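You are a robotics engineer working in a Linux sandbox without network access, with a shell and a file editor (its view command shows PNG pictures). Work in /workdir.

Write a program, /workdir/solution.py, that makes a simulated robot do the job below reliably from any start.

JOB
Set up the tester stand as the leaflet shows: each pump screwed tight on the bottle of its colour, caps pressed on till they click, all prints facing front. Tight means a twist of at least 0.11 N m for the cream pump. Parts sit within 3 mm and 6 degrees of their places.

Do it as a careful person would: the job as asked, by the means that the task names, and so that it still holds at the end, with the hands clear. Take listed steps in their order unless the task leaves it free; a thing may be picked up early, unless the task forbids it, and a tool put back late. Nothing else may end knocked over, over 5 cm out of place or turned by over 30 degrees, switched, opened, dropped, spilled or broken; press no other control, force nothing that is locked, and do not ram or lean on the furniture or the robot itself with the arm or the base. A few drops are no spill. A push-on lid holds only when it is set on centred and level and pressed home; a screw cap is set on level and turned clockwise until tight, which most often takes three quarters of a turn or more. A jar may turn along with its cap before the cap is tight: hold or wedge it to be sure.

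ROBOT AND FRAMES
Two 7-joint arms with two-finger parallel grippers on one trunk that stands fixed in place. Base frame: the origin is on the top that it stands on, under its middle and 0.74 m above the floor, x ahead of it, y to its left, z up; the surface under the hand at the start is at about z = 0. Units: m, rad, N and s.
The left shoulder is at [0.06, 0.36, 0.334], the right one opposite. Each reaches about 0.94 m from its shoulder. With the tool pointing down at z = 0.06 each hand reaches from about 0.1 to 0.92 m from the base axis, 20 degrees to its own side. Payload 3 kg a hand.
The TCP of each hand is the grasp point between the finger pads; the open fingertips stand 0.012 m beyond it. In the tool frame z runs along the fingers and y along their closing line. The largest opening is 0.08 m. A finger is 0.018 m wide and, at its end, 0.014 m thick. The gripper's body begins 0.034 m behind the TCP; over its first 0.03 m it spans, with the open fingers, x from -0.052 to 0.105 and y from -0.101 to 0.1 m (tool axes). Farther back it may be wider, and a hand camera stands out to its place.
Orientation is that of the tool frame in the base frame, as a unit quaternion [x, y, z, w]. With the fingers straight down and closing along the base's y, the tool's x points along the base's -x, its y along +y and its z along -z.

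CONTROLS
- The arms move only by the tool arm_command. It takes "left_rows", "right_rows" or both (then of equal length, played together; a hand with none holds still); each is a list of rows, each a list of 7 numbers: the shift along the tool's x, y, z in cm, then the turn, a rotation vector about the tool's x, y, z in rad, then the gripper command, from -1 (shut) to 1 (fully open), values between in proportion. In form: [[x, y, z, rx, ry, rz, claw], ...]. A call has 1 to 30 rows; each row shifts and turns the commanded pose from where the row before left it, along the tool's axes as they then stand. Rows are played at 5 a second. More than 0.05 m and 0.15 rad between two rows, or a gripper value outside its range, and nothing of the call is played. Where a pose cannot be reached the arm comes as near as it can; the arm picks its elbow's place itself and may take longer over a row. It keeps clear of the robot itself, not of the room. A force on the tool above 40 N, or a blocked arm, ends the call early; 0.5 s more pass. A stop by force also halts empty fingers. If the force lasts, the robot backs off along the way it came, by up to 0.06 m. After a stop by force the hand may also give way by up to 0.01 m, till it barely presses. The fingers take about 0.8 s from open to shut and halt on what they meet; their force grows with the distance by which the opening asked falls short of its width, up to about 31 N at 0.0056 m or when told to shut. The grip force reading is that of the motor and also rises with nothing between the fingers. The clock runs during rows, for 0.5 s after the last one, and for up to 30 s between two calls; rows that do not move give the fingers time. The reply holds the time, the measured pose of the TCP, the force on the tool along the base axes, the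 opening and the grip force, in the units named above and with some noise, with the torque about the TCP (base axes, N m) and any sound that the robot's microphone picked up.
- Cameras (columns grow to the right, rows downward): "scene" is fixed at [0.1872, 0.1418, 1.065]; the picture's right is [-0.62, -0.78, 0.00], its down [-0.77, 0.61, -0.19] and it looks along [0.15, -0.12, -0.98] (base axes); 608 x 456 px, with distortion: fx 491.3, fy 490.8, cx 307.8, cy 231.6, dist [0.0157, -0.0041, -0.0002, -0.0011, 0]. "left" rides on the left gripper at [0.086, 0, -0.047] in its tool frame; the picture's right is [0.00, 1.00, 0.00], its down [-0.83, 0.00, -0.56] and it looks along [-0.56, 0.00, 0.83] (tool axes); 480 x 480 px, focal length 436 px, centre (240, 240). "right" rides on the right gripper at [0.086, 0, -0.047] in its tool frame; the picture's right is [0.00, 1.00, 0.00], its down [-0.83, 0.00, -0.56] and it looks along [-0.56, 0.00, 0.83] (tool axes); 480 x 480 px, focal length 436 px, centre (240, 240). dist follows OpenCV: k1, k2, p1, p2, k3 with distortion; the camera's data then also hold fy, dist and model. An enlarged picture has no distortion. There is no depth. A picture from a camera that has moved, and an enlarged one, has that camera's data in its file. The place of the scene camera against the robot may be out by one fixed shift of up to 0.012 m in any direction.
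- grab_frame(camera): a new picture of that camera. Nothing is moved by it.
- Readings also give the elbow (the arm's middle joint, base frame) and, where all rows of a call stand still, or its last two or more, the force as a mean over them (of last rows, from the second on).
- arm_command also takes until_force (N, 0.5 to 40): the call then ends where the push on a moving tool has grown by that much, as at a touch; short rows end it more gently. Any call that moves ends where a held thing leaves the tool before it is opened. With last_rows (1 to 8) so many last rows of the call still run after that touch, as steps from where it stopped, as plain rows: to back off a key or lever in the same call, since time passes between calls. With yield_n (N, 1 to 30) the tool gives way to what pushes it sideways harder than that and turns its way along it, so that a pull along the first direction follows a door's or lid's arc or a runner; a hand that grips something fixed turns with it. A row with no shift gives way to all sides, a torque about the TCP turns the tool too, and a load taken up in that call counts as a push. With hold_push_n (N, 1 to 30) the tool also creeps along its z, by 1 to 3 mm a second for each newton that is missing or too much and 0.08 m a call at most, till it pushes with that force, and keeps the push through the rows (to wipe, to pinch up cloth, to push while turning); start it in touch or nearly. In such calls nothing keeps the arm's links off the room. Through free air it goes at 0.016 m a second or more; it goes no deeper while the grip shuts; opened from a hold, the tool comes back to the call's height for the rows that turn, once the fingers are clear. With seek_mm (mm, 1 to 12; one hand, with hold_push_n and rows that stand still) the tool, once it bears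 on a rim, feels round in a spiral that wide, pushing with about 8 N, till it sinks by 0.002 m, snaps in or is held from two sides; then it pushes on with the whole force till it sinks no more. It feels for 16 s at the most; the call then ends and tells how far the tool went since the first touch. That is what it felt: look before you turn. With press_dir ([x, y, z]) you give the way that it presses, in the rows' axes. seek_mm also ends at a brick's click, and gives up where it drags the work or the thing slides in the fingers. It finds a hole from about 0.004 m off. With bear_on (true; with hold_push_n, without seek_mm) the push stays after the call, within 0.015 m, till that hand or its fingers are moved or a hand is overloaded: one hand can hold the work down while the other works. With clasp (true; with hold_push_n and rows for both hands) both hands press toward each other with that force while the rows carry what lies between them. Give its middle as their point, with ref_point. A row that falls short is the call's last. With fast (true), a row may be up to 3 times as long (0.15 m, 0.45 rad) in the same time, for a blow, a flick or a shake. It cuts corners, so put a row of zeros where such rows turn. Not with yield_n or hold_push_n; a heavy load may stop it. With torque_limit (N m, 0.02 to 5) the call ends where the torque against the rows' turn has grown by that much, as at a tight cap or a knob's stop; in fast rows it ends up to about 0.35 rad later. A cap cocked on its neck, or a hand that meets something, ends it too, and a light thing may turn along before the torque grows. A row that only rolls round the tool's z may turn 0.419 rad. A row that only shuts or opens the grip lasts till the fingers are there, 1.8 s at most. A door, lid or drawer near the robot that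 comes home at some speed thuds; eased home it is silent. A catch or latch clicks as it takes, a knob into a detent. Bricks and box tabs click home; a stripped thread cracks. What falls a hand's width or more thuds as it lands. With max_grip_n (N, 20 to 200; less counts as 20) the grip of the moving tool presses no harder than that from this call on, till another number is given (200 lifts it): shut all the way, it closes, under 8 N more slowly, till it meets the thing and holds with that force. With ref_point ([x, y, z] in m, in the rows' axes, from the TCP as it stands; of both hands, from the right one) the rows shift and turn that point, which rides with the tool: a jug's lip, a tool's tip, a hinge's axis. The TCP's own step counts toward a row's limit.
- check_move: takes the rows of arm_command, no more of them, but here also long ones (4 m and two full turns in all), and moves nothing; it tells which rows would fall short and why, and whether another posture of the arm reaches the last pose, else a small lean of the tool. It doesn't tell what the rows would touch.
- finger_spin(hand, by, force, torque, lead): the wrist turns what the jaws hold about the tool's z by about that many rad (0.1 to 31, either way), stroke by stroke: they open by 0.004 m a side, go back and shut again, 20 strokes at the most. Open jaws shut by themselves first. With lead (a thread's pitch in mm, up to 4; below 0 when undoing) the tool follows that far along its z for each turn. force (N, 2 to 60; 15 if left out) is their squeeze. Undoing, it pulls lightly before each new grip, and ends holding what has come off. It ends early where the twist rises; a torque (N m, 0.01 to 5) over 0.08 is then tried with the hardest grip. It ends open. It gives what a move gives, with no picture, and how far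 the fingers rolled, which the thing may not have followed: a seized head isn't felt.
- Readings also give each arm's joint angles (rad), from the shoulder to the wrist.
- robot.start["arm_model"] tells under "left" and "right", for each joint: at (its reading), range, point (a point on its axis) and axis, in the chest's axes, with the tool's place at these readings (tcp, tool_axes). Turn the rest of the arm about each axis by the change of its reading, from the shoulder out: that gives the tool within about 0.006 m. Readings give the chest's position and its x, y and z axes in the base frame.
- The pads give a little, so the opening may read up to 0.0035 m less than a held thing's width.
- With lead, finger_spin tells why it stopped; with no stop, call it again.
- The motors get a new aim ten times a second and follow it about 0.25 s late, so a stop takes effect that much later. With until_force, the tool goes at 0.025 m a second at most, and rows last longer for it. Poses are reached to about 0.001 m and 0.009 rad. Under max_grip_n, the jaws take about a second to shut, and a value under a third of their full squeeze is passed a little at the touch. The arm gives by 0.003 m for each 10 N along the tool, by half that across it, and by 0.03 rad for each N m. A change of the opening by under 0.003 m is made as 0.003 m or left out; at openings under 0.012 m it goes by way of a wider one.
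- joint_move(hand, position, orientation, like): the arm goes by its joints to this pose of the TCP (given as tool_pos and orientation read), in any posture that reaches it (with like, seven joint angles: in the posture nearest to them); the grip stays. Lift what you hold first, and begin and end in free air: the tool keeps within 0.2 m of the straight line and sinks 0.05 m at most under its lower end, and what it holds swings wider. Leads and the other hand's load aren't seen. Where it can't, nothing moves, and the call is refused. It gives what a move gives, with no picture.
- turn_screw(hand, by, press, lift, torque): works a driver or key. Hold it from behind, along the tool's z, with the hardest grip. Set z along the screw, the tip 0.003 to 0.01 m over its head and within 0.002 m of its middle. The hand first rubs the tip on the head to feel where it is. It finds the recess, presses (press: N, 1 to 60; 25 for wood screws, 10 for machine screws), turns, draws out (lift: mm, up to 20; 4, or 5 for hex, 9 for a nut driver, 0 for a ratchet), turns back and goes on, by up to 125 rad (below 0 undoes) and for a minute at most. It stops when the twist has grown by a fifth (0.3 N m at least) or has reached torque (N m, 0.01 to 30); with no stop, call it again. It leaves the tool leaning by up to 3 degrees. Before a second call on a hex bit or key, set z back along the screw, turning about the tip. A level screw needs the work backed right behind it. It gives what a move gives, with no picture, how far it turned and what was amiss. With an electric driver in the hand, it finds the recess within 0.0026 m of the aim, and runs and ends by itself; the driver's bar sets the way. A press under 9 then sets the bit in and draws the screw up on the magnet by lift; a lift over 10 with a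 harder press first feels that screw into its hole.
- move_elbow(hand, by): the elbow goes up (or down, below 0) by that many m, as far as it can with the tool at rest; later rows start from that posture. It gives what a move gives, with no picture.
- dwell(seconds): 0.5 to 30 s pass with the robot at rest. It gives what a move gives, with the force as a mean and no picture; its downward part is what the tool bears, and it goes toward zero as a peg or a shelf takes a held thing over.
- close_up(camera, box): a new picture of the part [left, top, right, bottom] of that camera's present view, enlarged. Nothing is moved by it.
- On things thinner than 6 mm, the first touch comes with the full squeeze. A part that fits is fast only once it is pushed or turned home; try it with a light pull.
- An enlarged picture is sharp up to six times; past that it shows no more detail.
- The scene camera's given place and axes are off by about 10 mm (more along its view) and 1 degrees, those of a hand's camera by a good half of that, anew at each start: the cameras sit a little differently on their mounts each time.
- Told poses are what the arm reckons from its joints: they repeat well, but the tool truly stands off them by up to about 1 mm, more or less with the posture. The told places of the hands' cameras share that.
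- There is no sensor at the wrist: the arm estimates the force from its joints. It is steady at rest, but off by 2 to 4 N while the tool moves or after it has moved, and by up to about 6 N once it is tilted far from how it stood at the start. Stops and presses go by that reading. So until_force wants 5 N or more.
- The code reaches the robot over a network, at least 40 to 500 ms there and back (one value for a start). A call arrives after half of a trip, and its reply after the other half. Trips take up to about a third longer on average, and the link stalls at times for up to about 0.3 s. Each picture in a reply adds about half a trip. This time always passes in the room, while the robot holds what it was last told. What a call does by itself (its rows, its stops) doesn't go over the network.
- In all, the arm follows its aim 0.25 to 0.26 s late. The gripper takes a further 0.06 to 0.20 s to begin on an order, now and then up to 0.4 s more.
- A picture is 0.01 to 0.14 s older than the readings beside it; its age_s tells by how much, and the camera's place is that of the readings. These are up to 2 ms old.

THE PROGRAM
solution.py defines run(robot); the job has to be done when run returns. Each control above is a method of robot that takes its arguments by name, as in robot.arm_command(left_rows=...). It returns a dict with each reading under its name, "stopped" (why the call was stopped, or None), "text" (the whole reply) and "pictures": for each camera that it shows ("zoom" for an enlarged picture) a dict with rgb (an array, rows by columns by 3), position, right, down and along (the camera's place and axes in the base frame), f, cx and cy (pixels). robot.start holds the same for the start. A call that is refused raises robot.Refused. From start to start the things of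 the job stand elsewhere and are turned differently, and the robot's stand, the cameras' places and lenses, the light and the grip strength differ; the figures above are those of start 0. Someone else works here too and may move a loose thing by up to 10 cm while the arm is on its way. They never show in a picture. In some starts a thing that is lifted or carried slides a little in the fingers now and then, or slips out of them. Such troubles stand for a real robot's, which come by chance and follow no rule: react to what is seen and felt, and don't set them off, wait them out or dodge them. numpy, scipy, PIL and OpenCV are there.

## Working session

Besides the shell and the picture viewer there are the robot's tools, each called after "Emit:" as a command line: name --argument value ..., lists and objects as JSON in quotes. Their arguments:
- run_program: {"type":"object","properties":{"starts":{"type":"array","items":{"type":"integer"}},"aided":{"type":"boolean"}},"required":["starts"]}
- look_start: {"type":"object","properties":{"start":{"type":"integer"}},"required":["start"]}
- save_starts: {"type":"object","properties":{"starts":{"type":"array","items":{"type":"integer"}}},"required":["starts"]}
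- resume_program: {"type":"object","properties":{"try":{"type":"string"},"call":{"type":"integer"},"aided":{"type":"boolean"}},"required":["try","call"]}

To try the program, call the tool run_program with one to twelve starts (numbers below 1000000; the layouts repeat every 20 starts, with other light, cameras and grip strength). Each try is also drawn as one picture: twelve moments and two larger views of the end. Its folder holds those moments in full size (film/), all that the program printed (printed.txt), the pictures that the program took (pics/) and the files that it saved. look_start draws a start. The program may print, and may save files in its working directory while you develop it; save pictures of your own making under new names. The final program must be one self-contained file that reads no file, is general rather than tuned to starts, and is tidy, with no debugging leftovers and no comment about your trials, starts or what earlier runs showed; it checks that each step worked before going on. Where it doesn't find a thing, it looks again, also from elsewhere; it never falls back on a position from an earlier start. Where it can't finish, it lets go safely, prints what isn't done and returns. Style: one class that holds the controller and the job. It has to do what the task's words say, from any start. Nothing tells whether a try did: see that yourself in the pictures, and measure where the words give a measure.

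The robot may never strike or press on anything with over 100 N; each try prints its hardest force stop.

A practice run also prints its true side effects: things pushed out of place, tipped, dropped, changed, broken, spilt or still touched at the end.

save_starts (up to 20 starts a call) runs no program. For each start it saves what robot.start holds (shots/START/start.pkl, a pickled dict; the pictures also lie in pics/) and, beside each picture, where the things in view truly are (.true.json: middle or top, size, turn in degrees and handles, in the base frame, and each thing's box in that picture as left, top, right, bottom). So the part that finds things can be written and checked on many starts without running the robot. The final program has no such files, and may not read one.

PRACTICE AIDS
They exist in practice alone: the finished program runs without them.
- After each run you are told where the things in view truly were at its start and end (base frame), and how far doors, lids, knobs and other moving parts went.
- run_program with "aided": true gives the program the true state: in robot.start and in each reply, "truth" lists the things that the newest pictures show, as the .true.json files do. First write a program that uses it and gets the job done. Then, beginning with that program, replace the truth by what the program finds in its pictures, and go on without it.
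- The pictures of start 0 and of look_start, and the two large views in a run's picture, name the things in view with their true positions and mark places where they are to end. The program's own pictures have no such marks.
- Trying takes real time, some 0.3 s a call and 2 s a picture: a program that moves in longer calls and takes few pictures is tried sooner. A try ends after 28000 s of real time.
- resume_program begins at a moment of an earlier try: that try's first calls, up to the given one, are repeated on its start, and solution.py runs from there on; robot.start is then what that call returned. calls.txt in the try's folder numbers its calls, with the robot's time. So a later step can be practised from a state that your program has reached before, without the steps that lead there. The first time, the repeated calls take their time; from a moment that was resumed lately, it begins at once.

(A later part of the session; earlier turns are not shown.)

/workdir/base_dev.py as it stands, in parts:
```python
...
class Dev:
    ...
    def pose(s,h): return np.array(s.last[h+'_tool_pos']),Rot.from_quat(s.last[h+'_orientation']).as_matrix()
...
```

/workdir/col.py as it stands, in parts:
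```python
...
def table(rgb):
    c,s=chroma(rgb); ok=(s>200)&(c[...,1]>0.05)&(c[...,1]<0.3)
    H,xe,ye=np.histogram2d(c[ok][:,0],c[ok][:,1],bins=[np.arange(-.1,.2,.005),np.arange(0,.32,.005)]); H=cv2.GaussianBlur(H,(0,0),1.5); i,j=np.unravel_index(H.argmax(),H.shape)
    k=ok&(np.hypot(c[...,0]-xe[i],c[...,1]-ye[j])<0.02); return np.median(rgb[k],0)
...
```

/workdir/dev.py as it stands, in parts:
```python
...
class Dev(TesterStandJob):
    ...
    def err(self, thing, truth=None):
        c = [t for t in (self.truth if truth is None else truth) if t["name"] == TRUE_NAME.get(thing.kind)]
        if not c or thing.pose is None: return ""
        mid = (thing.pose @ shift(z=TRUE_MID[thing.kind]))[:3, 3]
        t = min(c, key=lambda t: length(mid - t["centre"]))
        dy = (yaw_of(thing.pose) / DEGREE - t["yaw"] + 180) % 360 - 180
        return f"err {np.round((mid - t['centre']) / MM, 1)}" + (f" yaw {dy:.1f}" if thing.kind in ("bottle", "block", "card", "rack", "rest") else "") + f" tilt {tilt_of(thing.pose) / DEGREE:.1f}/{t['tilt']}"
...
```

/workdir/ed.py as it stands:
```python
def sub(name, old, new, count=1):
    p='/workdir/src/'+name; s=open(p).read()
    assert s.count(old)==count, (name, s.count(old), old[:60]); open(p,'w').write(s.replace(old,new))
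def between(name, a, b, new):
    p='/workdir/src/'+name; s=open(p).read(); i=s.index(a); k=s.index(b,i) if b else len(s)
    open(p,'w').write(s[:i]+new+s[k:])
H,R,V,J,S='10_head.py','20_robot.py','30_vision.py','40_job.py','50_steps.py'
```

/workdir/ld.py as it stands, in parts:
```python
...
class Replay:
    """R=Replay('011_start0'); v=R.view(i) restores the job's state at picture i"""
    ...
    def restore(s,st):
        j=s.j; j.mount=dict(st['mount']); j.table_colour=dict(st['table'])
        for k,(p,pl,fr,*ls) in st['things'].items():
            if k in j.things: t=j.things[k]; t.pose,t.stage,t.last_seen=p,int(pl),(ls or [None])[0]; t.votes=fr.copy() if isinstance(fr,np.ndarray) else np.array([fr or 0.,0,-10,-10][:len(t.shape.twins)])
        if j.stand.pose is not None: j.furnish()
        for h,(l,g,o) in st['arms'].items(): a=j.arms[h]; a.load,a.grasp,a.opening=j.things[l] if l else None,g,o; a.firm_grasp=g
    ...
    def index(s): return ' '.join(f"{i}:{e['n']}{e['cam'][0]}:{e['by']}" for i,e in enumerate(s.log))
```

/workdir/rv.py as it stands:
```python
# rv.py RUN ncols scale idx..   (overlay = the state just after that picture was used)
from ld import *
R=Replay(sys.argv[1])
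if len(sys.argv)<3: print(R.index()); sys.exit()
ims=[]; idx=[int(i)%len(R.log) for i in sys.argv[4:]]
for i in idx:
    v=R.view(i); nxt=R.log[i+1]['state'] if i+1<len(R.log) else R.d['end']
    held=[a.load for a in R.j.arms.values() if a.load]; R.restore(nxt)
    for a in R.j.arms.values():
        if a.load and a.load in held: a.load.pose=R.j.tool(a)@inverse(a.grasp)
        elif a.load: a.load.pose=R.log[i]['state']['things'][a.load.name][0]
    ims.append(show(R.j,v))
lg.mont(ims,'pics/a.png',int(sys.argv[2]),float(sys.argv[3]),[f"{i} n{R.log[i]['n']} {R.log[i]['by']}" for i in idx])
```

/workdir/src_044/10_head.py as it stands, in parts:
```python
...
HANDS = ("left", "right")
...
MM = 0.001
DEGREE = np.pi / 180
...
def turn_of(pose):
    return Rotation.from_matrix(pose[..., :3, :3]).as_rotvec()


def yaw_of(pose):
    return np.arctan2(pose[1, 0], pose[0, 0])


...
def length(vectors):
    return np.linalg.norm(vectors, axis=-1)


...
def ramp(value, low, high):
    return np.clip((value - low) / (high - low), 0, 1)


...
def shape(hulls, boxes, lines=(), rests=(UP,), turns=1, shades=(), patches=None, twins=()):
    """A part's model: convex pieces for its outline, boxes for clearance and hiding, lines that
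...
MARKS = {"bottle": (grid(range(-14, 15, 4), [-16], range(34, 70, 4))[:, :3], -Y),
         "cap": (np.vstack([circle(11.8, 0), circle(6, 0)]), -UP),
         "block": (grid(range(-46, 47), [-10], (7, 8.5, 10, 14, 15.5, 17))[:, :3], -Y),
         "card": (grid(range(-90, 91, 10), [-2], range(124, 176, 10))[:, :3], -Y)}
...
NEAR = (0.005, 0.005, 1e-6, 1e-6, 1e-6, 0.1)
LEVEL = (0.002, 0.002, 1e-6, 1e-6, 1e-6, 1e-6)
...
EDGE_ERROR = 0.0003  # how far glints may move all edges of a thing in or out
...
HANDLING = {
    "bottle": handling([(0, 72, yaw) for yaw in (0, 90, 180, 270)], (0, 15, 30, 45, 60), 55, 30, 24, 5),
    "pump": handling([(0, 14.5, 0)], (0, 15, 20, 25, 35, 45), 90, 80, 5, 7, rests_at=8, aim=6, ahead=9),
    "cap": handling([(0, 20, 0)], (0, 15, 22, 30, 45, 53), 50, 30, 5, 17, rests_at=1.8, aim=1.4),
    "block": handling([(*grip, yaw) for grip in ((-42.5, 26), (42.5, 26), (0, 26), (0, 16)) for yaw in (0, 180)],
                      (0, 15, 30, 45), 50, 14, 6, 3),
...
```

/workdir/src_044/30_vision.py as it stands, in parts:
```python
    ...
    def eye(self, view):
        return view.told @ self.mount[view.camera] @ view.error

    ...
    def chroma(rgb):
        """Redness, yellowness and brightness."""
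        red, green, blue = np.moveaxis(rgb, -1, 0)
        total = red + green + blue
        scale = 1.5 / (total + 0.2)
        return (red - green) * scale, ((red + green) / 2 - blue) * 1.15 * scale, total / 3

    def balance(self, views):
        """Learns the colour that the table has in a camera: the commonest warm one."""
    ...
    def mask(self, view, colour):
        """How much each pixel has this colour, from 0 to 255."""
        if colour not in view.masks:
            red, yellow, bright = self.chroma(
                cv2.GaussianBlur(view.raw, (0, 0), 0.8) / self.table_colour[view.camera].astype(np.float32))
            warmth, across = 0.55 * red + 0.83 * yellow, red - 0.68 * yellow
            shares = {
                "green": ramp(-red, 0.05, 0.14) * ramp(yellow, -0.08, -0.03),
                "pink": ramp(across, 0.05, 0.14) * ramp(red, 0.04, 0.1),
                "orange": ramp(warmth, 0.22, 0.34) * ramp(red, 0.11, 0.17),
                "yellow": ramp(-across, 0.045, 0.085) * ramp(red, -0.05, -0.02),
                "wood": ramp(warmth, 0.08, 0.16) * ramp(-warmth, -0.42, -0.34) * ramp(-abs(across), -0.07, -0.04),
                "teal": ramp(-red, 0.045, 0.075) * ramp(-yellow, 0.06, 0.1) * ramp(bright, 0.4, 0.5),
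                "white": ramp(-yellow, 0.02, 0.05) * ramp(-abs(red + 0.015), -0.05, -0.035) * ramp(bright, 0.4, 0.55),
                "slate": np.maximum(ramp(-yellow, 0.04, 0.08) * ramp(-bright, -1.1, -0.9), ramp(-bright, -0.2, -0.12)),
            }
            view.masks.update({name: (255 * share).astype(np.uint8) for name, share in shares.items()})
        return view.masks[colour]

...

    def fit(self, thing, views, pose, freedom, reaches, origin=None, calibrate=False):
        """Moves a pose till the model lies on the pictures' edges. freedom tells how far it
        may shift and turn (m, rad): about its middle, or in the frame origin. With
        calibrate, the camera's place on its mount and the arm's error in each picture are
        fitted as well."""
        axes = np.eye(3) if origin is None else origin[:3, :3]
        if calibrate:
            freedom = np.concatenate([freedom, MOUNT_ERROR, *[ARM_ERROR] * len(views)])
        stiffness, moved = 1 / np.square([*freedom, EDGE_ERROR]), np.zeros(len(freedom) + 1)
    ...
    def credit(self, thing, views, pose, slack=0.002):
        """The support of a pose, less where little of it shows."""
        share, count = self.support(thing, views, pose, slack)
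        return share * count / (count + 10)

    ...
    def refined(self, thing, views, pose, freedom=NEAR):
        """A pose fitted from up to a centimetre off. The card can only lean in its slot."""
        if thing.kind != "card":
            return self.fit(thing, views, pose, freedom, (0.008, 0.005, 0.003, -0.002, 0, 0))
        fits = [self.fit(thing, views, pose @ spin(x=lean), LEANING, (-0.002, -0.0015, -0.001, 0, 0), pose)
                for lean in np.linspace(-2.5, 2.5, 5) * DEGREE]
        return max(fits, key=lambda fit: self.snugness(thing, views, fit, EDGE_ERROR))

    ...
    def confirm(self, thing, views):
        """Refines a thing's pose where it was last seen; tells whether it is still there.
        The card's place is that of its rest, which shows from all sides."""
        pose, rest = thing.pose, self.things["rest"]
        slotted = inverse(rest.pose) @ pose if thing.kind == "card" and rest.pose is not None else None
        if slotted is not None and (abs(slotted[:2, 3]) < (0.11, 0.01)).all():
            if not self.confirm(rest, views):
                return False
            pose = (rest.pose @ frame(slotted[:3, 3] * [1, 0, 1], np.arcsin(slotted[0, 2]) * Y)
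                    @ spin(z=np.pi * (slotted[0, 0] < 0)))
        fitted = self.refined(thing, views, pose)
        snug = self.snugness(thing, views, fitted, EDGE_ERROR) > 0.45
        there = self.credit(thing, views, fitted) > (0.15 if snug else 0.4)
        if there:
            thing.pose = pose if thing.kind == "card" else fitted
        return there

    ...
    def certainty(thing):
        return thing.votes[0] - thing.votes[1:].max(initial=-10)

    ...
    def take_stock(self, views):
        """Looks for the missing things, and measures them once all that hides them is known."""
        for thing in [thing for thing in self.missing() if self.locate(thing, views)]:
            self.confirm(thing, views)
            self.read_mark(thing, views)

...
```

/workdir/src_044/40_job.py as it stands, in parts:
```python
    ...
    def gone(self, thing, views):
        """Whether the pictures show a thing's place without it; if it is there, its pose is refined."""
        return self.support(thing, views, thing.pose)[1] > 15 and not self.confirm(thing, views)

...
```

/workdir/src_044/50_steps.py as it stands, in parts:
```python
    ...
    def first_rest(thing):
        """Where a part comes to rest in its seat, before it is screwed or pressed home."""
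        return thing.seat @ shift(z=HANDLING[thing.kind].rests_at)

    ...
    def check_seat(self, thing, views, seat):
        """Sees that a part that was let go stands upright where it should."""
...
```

View /workdir/pics/a.png

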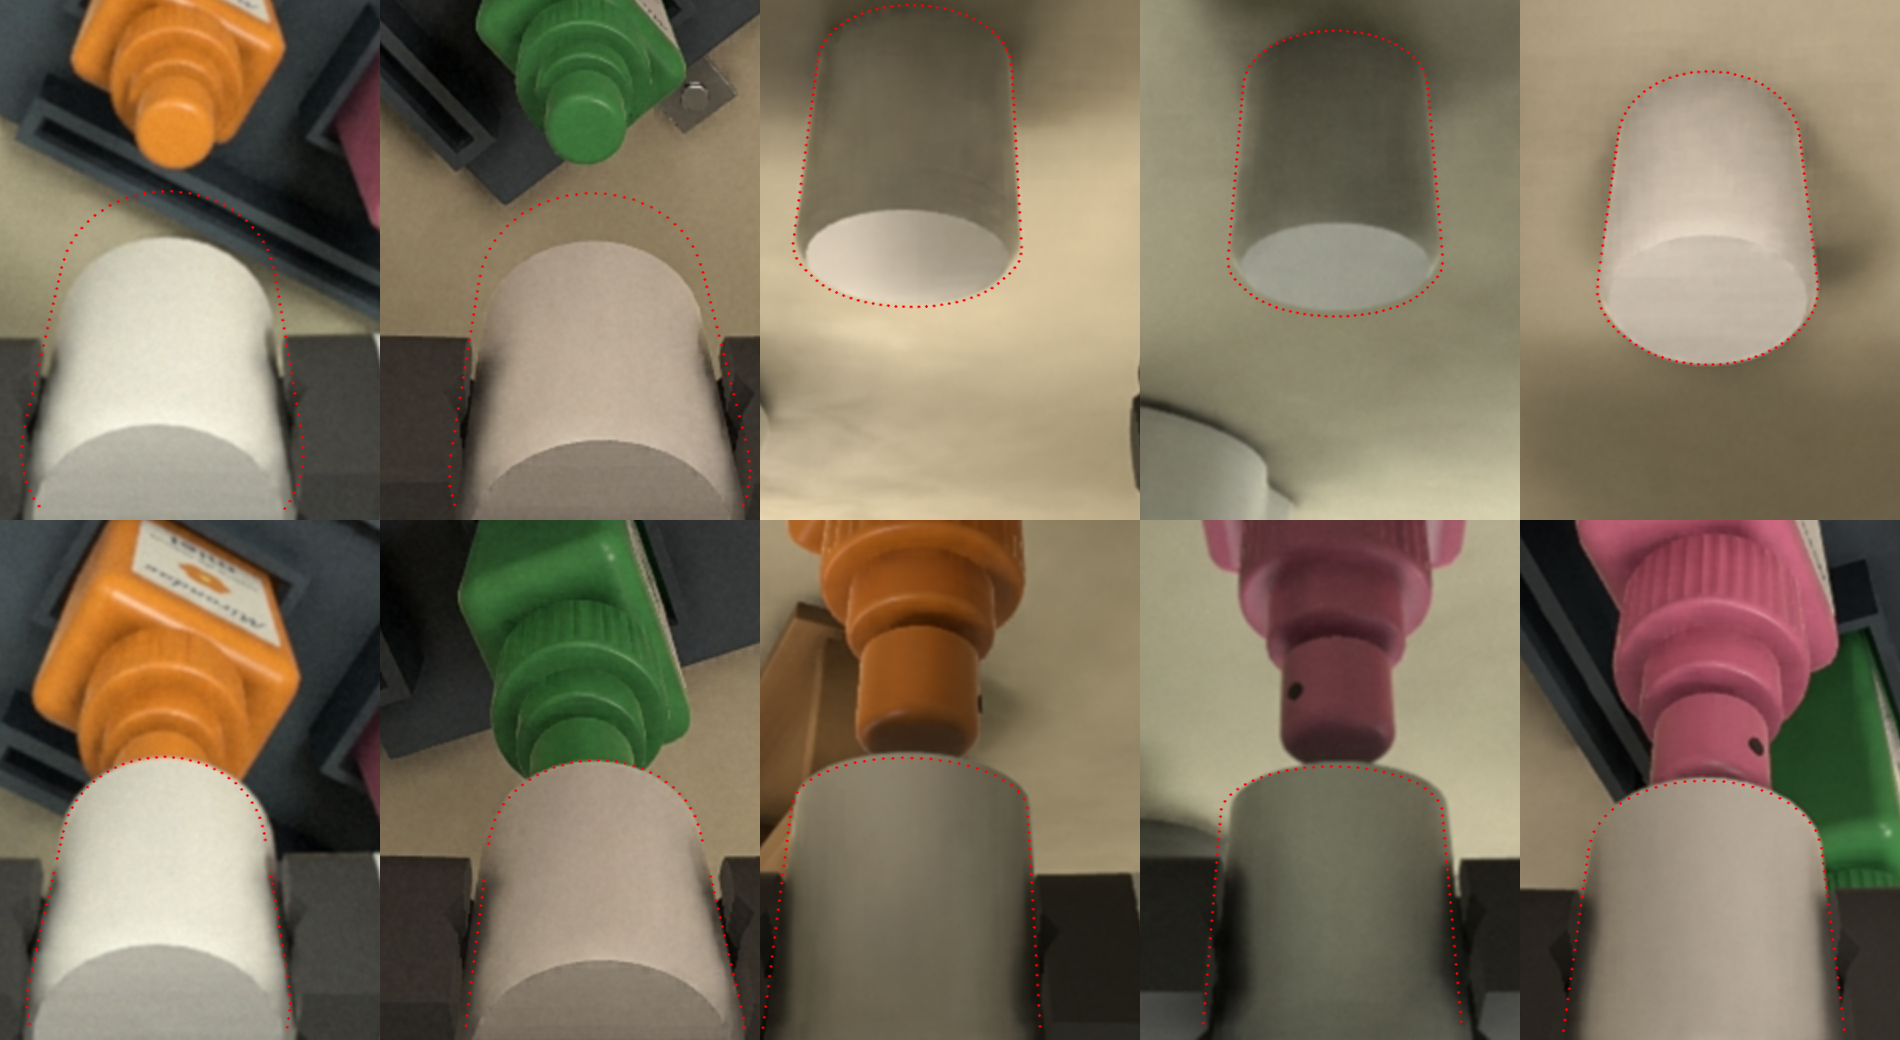

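```bash
cd /workdir && cat > t110.py <<'E'
# exposure stress test: t110.py LEVEL run..   (LEVEL = table's brightest channel; 0 = as is)
from ld import *
import collections
level=float(sys.argv[1]); bad=collections.Counter(); n=collections.Counter()
for run in sys.argv[2:]:
    R=Replay(run); j=R.j; T=R.d['end']['table']; gain={c:(level/T[c].max() if level else 1) for c in T}; table={}
    def view(i,restore=True):
        v=R.view(i,restore); v.raw=np.minimum(v.raw*np.float32(gain[v.camera]),255).astype(np.float32); j.table_colour=dict(table); return v
    def dist(th):
        e=j.err(th); return length(np.array(e[5:e.index(']')].split(),float)) if e else 0
    def rep(kind,ok,*a):
        n[kind]+=1
        if not ok: bad[kind]+=1; print('  ',run,kind,*a,flush=True)
    by=[e['by'] for e in R.log]
    first=[i for i,b in enumerate(by) if b.endswith(('calibrate','survey')) and R.log[i]['state']['things']['stand'][1]==0]
    after=R.log[first[-1]+1]['state']
    for c in HANDS:
        vs=[view(i) for i in first if by[i].endswith('calibrate') and R.log[i]['cam']==c]; R.restore(after); j.balance(vs); table[c]=j.table_colour[c]
        r=table[c]/(T[c]*gain[c]); rep('balance',np.ptp(r)<0.02,c,r); rep('stand',j.credit(j.stand,vs,j.stand.pose)>0.55,c,j.credit(j.stand,vs,j.stand.pose))
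    vs=[view(i) for i in first]; R.restore(after); j.table_colour=dict(table); j.truth=[t for v in vs for t in v.truth]
    for th in j.things.values():
        if th.colour and th is not j.stand: th.pose=None
    j.take_stock(vs)
    for k,th in j.things.items():
        if th.colour and th is not j.stand:
            old=after['things'][k][0]
            rep('locate '+th.kind,th.pose is not None and dist(th)<4 and (th.shape.round or th.kind not in MARKS or old is None or j.certainty(th)<.8 or th.pose[:3,1]@old[:3,1]>0 or after['things'][k][2][0]-after['things'][k][2][1]<.8),k,j.err(th))
    for i,b in enumerate(by[:-2]):
        if b.startswith('take') and by[i+1].startswith('take'):
            name=R.log[i+2]['state']['arms'][R.log[i]['cam']][0]
            if not name: continue
            v0=view(i); v1=view(i+1,False); th=j.things[name]; j.truth=v0.truth+v1.truth
            g=j.gone(th,[v0]) or j.gone(th,[v0]) or j.gone(th,[v1]) or j.gone(th,[v0,v1])
            rep('take '+th.kind,not g and dist(th)<3,i,name,g,j.err(th))
        if b.startswith('let_go') and by[i+1].startswith('let_go'):
            a,c=R.log[i]['state']['things'],R.log[i+2]['state']['things']
            for name in [k for k in a if c[k][1]>a[k][1]][:1]:
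                v0=view(i); v1=view(i+1,False); th=j.things[name]
                if th.kind not in HANDLING: continue
                try: j.check_seat(th,[v0,v1],th.seat if 'tighten' in b else j.first_rest(th)); ok=True
                except Setback: ok=False
                rep('seat '+th.kind,ok,i,name)
print(level,dict(bad),sum(n.values()))
E
export OMP_NUM_THREADS=1; (timeout 560 python t110.py 0 044_start2162 033_start2095 044_start2167 034_start2118 > o1.txt 2>&1 &) ; time timeout 560 python t110.py 235 044_start2159 044_start2163 044_start2166 044_start2164 044_start2156 > o2.txt 2>&1; cut -c1-170 o1.txt; echo; cut -c1-170 o2.txt
```

```text
   044_start2162 locate block block 
   044_start2162 take block 115 block False err [  6.5 -13.3  -0. ] yaw -0.1 tilt 0.0/0
0.0 {'locate block': 1, 'take block': 1} 155

   044_start2163 balance left [0.8484 0.8468 0.8267]
   044_start2163 take block 92 block True err [ 0.9 -0.  -0. ] yaw 0.4 tilt 0.0/0
   044_start2166 locate block block err [-0.1 -0.3 -3. ] yaw -0.9 tilt 90.0/0
   044_start2164 balance left [0.8152 0.8098 0.7785]
   044_start2164 balance right [0.83   0.8259 0.8037]
   044_start2164 locate cap cap 3 
   044_start2164 take cap 72 cap 2 True err [ 0.7 -0.6 -0.5] tilt 0.0/0
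235.0 {'balance': 3, 'take block': 1, 'locate block': 1, 'locate cap': 1, 'take cap': 1} 210
real	2m41.961s
user	2m40.979s
sys	0m0.648s
```

```bash
cd /workdir && cat > e3.py <<'E'
from ed import *
sub(V,'''        """How much each pixel has this colour, from 0 to 255."""
        if colour not in view.masks:
            red, yellow, bright = self.chroma(
                cv2.GaussianBlur(view.raw, (0, 0), 0.8) / self.table_colour[view.camera].astype(np.float32))
''','''        """How much each pixel has this colour, from 0 to 255. Where red is overexposed, it is
        taken to be as strong as green at least."""
        if colour not in view.masks:
            rgb = cv2.GaussianBlur(view.raw, (0, 0), 0.8)
            tones = rgb / self.table_colour[view.camera].astype(np.float32)
            tones[..., 0] += np.maximum(tones[..., 1] - tones[..., 0], 0) * ramp(rgb[..., 0], 230, 245)
            red, yellow, bright = self.chroma(tones)
''')
sub(V,'''        fitted = self.refined(thing, views, pose)
        snug = self.snugness(thing, views, fitted, EDGE_ERROR) > 0.45
        there = self.credit(thing, views, fitted) > (0.15 if snug else 0.4)
''','''        fits = self.refined(thing, views, pose), self.fit(thing, views, pose, NEAR, (-0.0015, 0, 0))
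        snugness = [self.snugness(thing, views, fit, EDGE_ERROR) for fit in fits]
        fitted = fits[int(snugness[1] > snugness[0] + 0.02)]
        there = self.credit(thing, views, fitted) > np.interp(max(snugness), (0.4, 0.5, 0.8), (0.4, 0.15, 0))
''')
E
python e3.py; export OMP_NUM_THREADS=1; (timeout 560 python t110.py 0 044_start2162 033_start2095 044_start2167 034_start2118 034_start2113 > o1.txt 2>&1;  timeout 300 python t110.py 75 044_start2159 044_start2163 044_start2166 >> o1.txt 2>&1 ) & timeout 560 python t110.py 235 044_start2159 044_start2163 044_start2166 044_start2164 044_start2156 044_start2160 042_start2133 042_start2134 042_start2137 > o2.txt 2>&1; wait; cut -c1-170 o1.txt; echo; cut -c1-170 o2.txt
```

```text
0.0 {} 197
   044_start2163 balance left [1.1389 1.1427 1.1647]
   044_start2163 balance right [1.3158 1.3319 1.393 ]
75.0 {'balance': 2} 126

   044_start2163 balance left [0.8484 0.8468 0.8267]
   044_start2164 balance left [0.8152 0.8098 0.7785]
   044_start2164 balance right [0.83   0.8259 0.8037]
   044_start2164 locate cap cap 3 
   042_start2133 balance left [0.8841 0.8809 0.8574]
   042_start2133 balance right [0.8689 0.8626 0.8428]
   042_start2133 locate cap cap 2 
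   042_start2133 locate cap cap 3 
   042_start2134 locate block block err [ 1.1  0.2 -3. ] yaw 180.0 tilt 90.0/0
   042_start2137 balance left [0.8752 0.8731 0.8534]
235.0 {'balance': 6, 'locate cap': 3, 'locate block': 1} 378
```

```bash
cd /workdir && export OMP_NUM_THREADS=1; (timeout 570 python t110.py 218 042_start21{32,33,34,35,36,37,38,39,40,41,42,43} > o1.txt 2>&1 ) & timeout 570 python t110.py 218 044_start21{56,57,58,59,60,61,63,64,65,66,67} > o2.txt 2>&1; wait; cut -c1-170 o1.txt; echo; cut -c1-170 o2.txt
```

```text
   042_start2138 locate cap cap 3 
218.0 {'locate cap': 1} 505

   044_start2164 balance right [0.8903 0.8871 0.8673]
   044_start2165 take cap 74 cap 2 False err [ 3.7  1.3 -0.5] tilt 0.0/0
   044_start2167 locate cap cap 3 
218.0 {'balance': 1, 'take cap': 1, 'locate cap': 1} 461
```

```bash
cd /workdir && grep -E "load|take" runs/044_start2165/notes.txt | cut -c1-150 | awk 'NR%3!=2'; OMP_NUM_THREADS=1 python rv.py 044_start2165 | cut -c1-700
```

```text
[54 112s p21]    take green bottle right up [-0.  0.  1.] grasp [ 0.  0. 72.] [-0. -0. -1.] cost 0.1 top 0.135 votes [ 0.2 -1.5]
[75 149s p25]    load 24 green bottle  [-0.1  0.1  0. ] [ 0. -0. -0.] err [ 0.2  0.7 -0.4] yaw -0.0 tilt 0.2/0 base [-0.3  0.4]
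[87 167s p28]    take pink bottle right up [0. 0. 1.] grasp [ 0.  0. 72.] [ 0.  0. -1.] cost 0.2 top 0.135 votes [ 1.2 -0.1]
[103 200s p32]    load 31 pink bottle  [-0.1 -0.1 -0. ] [ 0. -0.  0.] err [ 1.3  0.9 -0.1] yaw 0.1 tilt 0.2/1 base [-0.1  0. ]
[115 216s p34]    take orange bottle right up [-0. -0.  1.] grasp [ 0.  0. 72.] [-0.  0. -1.] cost 0.4 top 0.135 votes [ 0.3 -2. ]
[135 257s p38]    load 37 orange bottle  [0.1 0.3 0. ] [-0. -0.  0.] err [ 1.   1.  -0.4] yaw -0.0 tilt 0.5/0 base [-0.   0.3]
[143 269s p40]    take green pump right up [-0. -0.  1.] grasp [ 0.  0. 14.] [ 0.  0. -1.] cost 0.9 top 0.121 votes [0.]
[158 307s p44]    load 43 green pump  [0.4 0.3 0. ] [-0. -0.  0.] err [-0.2  0.4  0.1] tilt 0.3/0 base [-0.5  0.4]
[217 440s p49]    take pink pump right up [ 0. -0.  1.] grasp [ 0.  0. 14.] [ 0.  0. -1.] cost 0.8 top 0.121 votes [0.]
[233 478s p53]    load 52 pink pump  [ 0.2  0.1 -0. ] [-0.  0.  0.] err [-0.2  0.6  0.3] tilt 0.2/0 base [-1.   0.4]
[292 612s p58]    take orange pump right up [-0. -0.  1.] grasp [ 0.  0. 14.] [ 0.  0. -1.] cost 1.2 top 0.121 votes [0.]
[309 654s p62]    load 61 orange pump  [0.6 0.  0. ] [ 0. -0.  0.] err [ 0.3  0.5 -0.9] tilt 0.4/1 base [-0.1 -0.7]
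[360 776s p67]    take cap 1 right up [0. 0. 1.] grasp [ 0.  0. 20.] [ 0.  0. -1.] cost 4.7 top 0.050 votes [  0.  -15.5]
[384 846s p71]    load 70 cap 1  [0.6 0.4 0. ] [-0.  0.  0.] err [-0.1  0.7  0.5] tilt 0.0/0 base [-1.6  0.2]
[407 880s p74]    take cap 2 left up [0. 0. 1.] grasp [ 0.  0. 22.] [ 0.26  0.   -0.97] cost 2.1 top 0.135 votes [  0.  -16.8]
[433 958s p78]    load 77 cap 2  [-1.2 -1.   0.3] [ 0.  0. -0.] err [ 4.6 -0.5  0.5] tilt 0.3/0 base [ 0.6 -1.1]
[464 1000s p81]    take cap 3 right up [0. 0. 1.] grasp [ 0.  0. 20.] [ 0.  0. -1.] cost 4.9 top 0.050 votes [  0.  -12.5]
[498 1114s p87]    load 86 cap 3  [-0.7  0.   0.3] [-0. -0.  0.] err [ 1.  -0.6  0.6] tilt 0.1/0 base [-1.4  0.2]
[500 1117s p88]    load 87 cap 3  [-0.4  0.3  0.1] [-0.  0.  0.] err [0.6 0.4 0.9] tilt 0.1/0 base [-2.1  0.7]
[544 1193s p94]    load 93 block  [-0. -0.  0.] [ 0. -0. -0.] err [ 0.3  1.6 -0.2] yaw 0.2 tilt 20.4/20 base [-0.7  0.8]
[546 1199s p95]    load 94 block  [ 0.  -0.1  0. ] [ 0. -0. -0.] err [ 0.   2.  -0.5] yaw 0.2 tilt 19.9/20 base [-1.2  0.5]
[576 1256s p102]    load 101 card SLID [-0.4 -0.5  0.2] [-0.1  0.6  0.2] err [ 0.9  0.2 -0.7] yaw -0.2 tilt 0.8/1 base [-0.9  0.9]
[579 1262s p104]    load 103 card SLID [ 0.2  0.4 -0.2] [-0.   0.  -0.1] err [ 0.2  1.2 -0.5] yaw -0.1 tilt 0.3/0 base [-1.1  0.5]
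0:1s:find_stand<prepare 1:7l:look_at<calibrate 2:9l:look_at<calibrate 3:11l:look_at<calibrate 4:13l:look_at<calibrate 5:15l:look_at<calibrate 6:17l:look_at<calibrate 7:24r:look_at<calibrate 8:26r:look_at<calibrate 9:28r:look_at<calibrate 10:30r:look_at<calibrate 11:32r:look_at<calibrate 12:34r:look_at<calibrate 13:36r:look_at<survey 14:38r:look_at<survey 15:40r:look_at<survey 16:43r:look_at<survey 17:45r:look_at<survey 18:47r:look_at<survey 19:49r:look_at<survey 20:54r:look_at<inspect 21:57r:take<take 22:59r:take<take 23:73r:measure_load<measure_load 24:75r:measure_load<measure_load 25:83r:let_go<install 26:85r:let_go<install 27:87r:look_at<inspect 28:90r:take<take 29:92r:take<take 30:101r:m
```

```bash
cd /workdir && cat > t111.py <<'E'
from ld import *
for run in sys.argv[1:]:
    R=Replay(run); j=R.j
    for c in HANDS:
        idx=[i for i,e in enumerate(R.log) if e['by'].endswith('calibrate') and e['cam']==c]
        st=R.log[idx[-1]+1]['state']; vs=[R.view(i) for i in idx]; R.restore(st); P=j.stand.pose; m=j.mount[c]
        s0=j.snugness(j.stand,vs,P,EDGE_ERROR)
        Q=j.fit(j.stand,vs,P,(0.03,0.03,1e-6,1e-6,1e-6,0.1),(0,0),calibrate=True); s1=j.snugness(j.stand,vs,Q,EDGE_ERROR)
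        print(run,c[0],'stand',(P[:2,3]/MM).round(1),round(yaw_of(P)/DEGREE,2),'mount',(m[:3,3]/MM).round(1),(turn_of(m)/DEGREE).round(2),f'snug {s0:.2f} {s1:.2f}',[round(float(j.snugness(j.stand,[v],Q,EDGE_ERROR)),2) for v in vs])
E
OMP_NUM_THREADS=1 timeout 560 python t111.py 044_start21{56,57,58,59,60,61,62,63,64,65,66,67}; OMP_NUM_THREADS=1 python rv.py 044_start2165 4 1 1 2 3 4 5 6 74 75
```

```text
044_start2156 l stand [360.9 -99.7] -90.03 mount [0.1 2.8 5.1] [ 0.22 -0.3  -0.7 ] snug 0.93 0.96 [0.96, 0.94, 0.98, 0.93, 0.96, 0.97]
044_start2156 r stand [ 360.4 -100.3] -90.12 mount [1.  6.8 3. ] [-0.5   0.57 -0.37] snug 0.93 0.96 [0.93, 0.97, 0.98, 0.97, 0.95, 0.92]
044_start2157 l stand [360.  -99.8] -90.05 mount [-4.3  6.8 -6.7] [-0.54  0.1  -0.09] snug 0.88 0.90 [0.84, 0.9, 0.94, 0.84, 0.91, 0.91]
044_start2157 r stand [360.  -99.7] -90.09 mount [-4.2 -0.9 -1.9] [0.1  0.25 0.18] snug 0.96 0.97 [0.96, 0.98, 0.98, 0.97, 0.96, 0.95]
044_start2158 l stand [ 360.  -199.6] -90.12 mount [-4.8 -1.3  4.9] [-0.53 -0.46 -0.36] snug 0.91 0.95 [0.91, 0.91, 0.96, 0.96, 0.94, 0.96]
044_start2158 r stand [ 360.2 -199.6] -90.08 mount [-0.6  3.1  3.6] [ 0.36  0.67 -0.26] snug 0.89 0.96 [0.95, 0.98, 0.98, 0.98, 0.97, 0.87]
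044_start2159 l stand [359.5   0.2] -90.02 mount [-3.  -0.4 -6.2] [-0.01 -0.09  0.1 ] snug 0.90 0.96 [0.95, 0.92, 0.98, 0.97, 0.94, 0.96]
044_start2159 r stand [360.4   0.7] -89.99 mount [  4.8   0.9 -10.3] [ 0.01 -0.1   0.03] snug 0.89 0.96 [0.95, 0.95, 0.98, 0.95, 0.95, 0.94]
044_start2160 l stand [359.5  99.1] -89.96 mount [ -2.5  -3.  -10.1] [-0.17  0.13  0.23] snug 0.89 0.95 [0.92, 0.93, 0.98, 0.92, 0.98, 0.96]
044_start2160 r stand [359.8  99.7] -90.0 mount [ 0.3  1.  -6.7] [0.28 0.04 0.03] snug 0.93 0.96 [0.97, 0.93, 0.98, 0.97, 0.94, 0.94]
044_start2161 l stand [ 359.5 -200. ] -90.05 mount [ 1.9  5.  10.6] [-0.13  1.09 -0.41] snug 0.90 0.95 [0.92, 0.91, 0.96, 0.96, 0.93, 0.96]
044_start2161 r stand [ 359.6 -200.3] -89.94 mount [ 0.5 -1.7  2.2] [-0.17 -0.25  0.12] snug 0.92 0.96 [0.94, 0.98, 0.98, 0.97, 0.96, 0.88]
044_start2162 l stand [360.3 199.7] -90.08 mount [ 5.1  5.8 -5.9] [ 0.31  0.28 -0.37] snug 0.88 0.91 [0.87, 0.91, 0.95, 0.87, 0.94, 0.9]
044_start2162 r stand [360.  199.7] -89.83 mount [-2.9 -1.5 -3.2] [ 0.35 -0.11  0.41] snug 0.93 0.97 [0.97, 0.97, 0.97, 0.98, 0.94, 0.94]
044_start2163 l stand [359.9 200. ] -90.1 mount [-4.   0.9 -9. ] [-0.08 -0.13 -0.62] snug 0.90 0.95 [0.9, 0.94, 0.97, 0.93, 0.97, 0.93]
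044_start2163 r stand [361.1 199.3] -90.0 mount [-0.7 -2.2 -6.1] [-0.35  0.33  0.22] snug 0.92 0.95 [0.94, 0.95, 0.96, 0.95, 0.95, 0.91]
044_start2164 l stand [ 395.4 -170.3] -44.99 mount [-3.  -9.1  8. ] [ 0.12  0.17 -0.11] snug 0.85 0.89 [0.86, 0.78, 0.91, 0.88, 0.92, 0.95]
044_start2164 r stand [ 396.3 -169.1] -44.95 mount [-2.1  2.9 -3.2] [ 0.14  0.66 -0.33] snug 0.89 0.93 [0.85, 0.94, 0.95, 0.92, 0.96, 0.92]
044_start2165 l stand [358.5 -97.5] -90.39 mount [ 1.  -3.6 -6.4] [-0.14 -0.08  0.2 ] snug 0.59 0.86 [0.48, 0.91, 0.95, 0.9, 0.92, 0.94]
044_start2165 r stand [361.4 -99.3] -90.0 mount [ -3.5  -1.3 -12.9] [ 0.1  -0.13 -0.01] snug 0.83 0.90 [0.89, 0.91, 0.94, 0.88, 0.89, 0.85]
044_start2166 l stand [359.   50.7] -90.27 mount [ 0.3 -1.4  5.1] [-0.85 -0.24 -0.04] snug 0.71 0.84 [0.39, 0.88, 0.95, 0.9, 0.95, 0.93]
044_start2166 r stand [360.1  50.1] -90.13 mount [-1.1 -5.8  3.5] [0.   0.08 0.17] snug 0.94 0.96 [0.95, 0.94, 0.97, 0.96, 0.94, 0.94]
044_start2167 l stand [ 396.  -169.5] -45.05 mount [-1.   6.4 -8.9] [ 0.01 -0.29 -0.34] snug 0.86 0.89 [0.9, 0.79, 0.93, 0.88, 0.89, 0.94]
044_start2167 r stand [ 396.3 -169.6] -44.84 mount [-2.7  2.5 -8.8] [0.57 0.71 0.45] snug 0.81 0.97 [0.91, 0.97, 0.98, 0.96, 0.98, 0.96]
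```

View /workdir/pics/a.png

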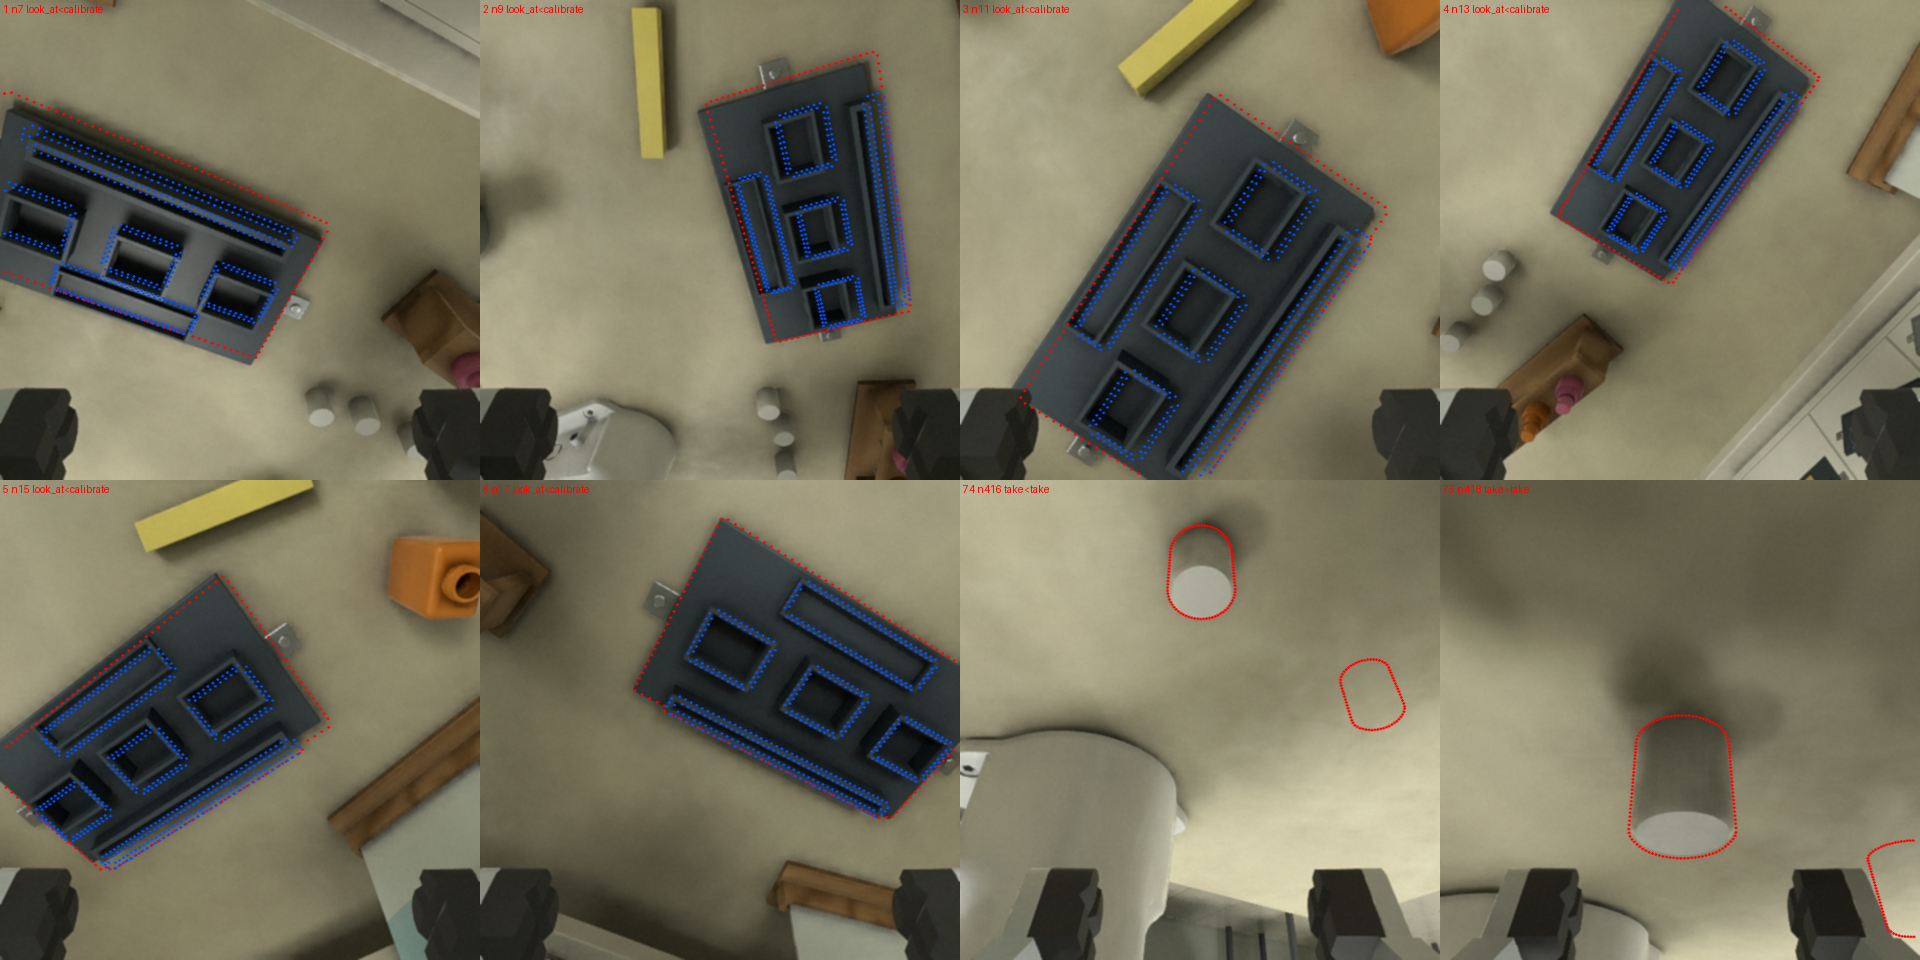

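```bash
cd /workdir && cat > t112.py <<'E'
from ld import *
F=(0.03,0.03,1e-6,1e-6,1e-6,0.1); C=(0.04,0.03,0.02,0.012,0.008,0.005,0.003); Sh=(-0.004,-0.003,-0.002,-0.002,0,0,0,0)
for run in sys.argv[1:]:
    try: R=Replay(run)
    except Exception: continue
    j=R.j
    for c in HANDS:
        idx=[i for i,e in enumerate(R.log) if e['by'].endswith('calibrate') and e['cam']==c][:6]
        if len(idx)<3: continue
        vs=[R.view(i) for i in idx]; P=j.stand.pose; j.mount[c]=np.eye(4); j.balance(vs); out=[]
        true=min([(0.36,round(P[1,3]/.05)*.05),(0.396,-0.1693),(0.325,-0.099)],key=lambda t:length(P[:2,3]-t))
        def rep():
            s=[j.snugness(j.stand,[v],P,EDGE_ERROR) for v in vs]; out.append((round(float(min(s)),2),round(float(length(P[:2,3]-true)/MM),1)))
        for r in (C,Sh): P=j.fit(j.stand,vs,P,F,r,calibrate=True); j.balance(vs)
        rep()
        for k in range(2):
            s=[j.snugness(j.stand,[v],P,EDGE_ERROR) for v in vs]
            some=[v for v,q in zip(vs,s) if q>0.8*np.median(s)] if k==0 else vs
            for v in vs: v.error=np.eye(4)
            P=j.fit(j.stand,some,P,F,Sh[2:],calibrate=True); rep()
        print(run,c[0],out,'!!' if min(out[0][0],out[-1][0])<.72 or max(out[0][1],out[-1][1])>1.6 else '',flush=True)
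E
export OMP_NUM_THREADS=1; cd runs; A=$(ls -d 044* 043* 042*); B=$(ls -d 039* 034* 033*); cd ..; timeout 570 python t112.py $A > o1.txt 2>&1 & timeout 570 python t112.py $B > o2.txt 2>&1; wait; cat o1.txt o2.txt | wc -l; grep -h '!!' o1.txt o2.txt; python - <<'E'
import re,numpy as np
a=np.array([eval(l[l.index('['):l.rindex(']')+1]) for f in ('o1.txt','o2.txt') for l in open('/workdir/'+f) if '[' in l]); print(a.mean(0))
E
```

```text
135
042_start2134 r [(0.41, 0.9), (0.82, 0.4), (0.83, 0.4)] !!
042_start2141 l [(0.47, 47.3), (0.78, 47.0), (0.8, 47.0)] !!
043_start2145 l [(0.89, 34.5), (0.9, 34.5), (0.9, 34.5)] !!
043_start2149 l [(0.88, 34.5), (0.88, 34.5), (0.88, 34.5)] !!
043_start2155 l [(0.47, 1.5), (0.74, 0.3), (0.82, 0.2)] !!
044_start2157 l [(0.84, 50.2), (0.84, 50.2), (0.84, 50.2)] !!
044_start2164 l [(0.78, 46.2), (0.78, 46.3), (0.78, 46.3)] !!
044_start2165 l [(0.49, 2.9), (0.81, 1.6), (0.84, 1.6)] !!
044_start2166 l [(0.43, 1.3), (0.78, 0.3), (0.81, 0.2)] !!
033_start2082 l [(0.92, 1.6), (0.92, 1.7), (0.92, 1.7)] !!
033_start2082 r [(0.93, 50.3), (0.93, 50.2), (0.93, 50.2)] !!
033_start2084 l [(0.86, 48.1), (0.85, 48.1), (0.85, 48.1)] !!
033_start2086 r [(0.62, 2.3), (0.7, 0.9), (0.87, 1.0)] !!
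034_start2107 l [(0.86, 47.2), (0.86, 47.2), (0.86, 47.2)] !!
034_start2110 r [(0.53, 0.3), (0.72, 0.8), (0.79, 0.7)] !!
034_start2111 r [(0.91, 49.9), (0.91, 49.9), (0.91, 49.9)] !!
034_start2113 l [(0.77, 40.7), (0.77, 40.7), (0.77, 40.7)] !!
034_start2117 l [(0.52, 1.5), (0.78, 1.0), (0.81, 1.0)] !!
039_start2121 l [(0.93, 47.2), (0.94, 47.2), (0.94, 47.2)] !!
039_start2129 l [(0.92, 34.8), (0.92, 34.8), (0.92, 34.8)] !!
039_start2130 r [(0.93, 49.3), (0.93, 49.2), (0.93, 49.2)] !!
[[0.86903704 4.81259259]
 [0.88614815 4.77703704]
 [0.88925926 4.77555556]]
```

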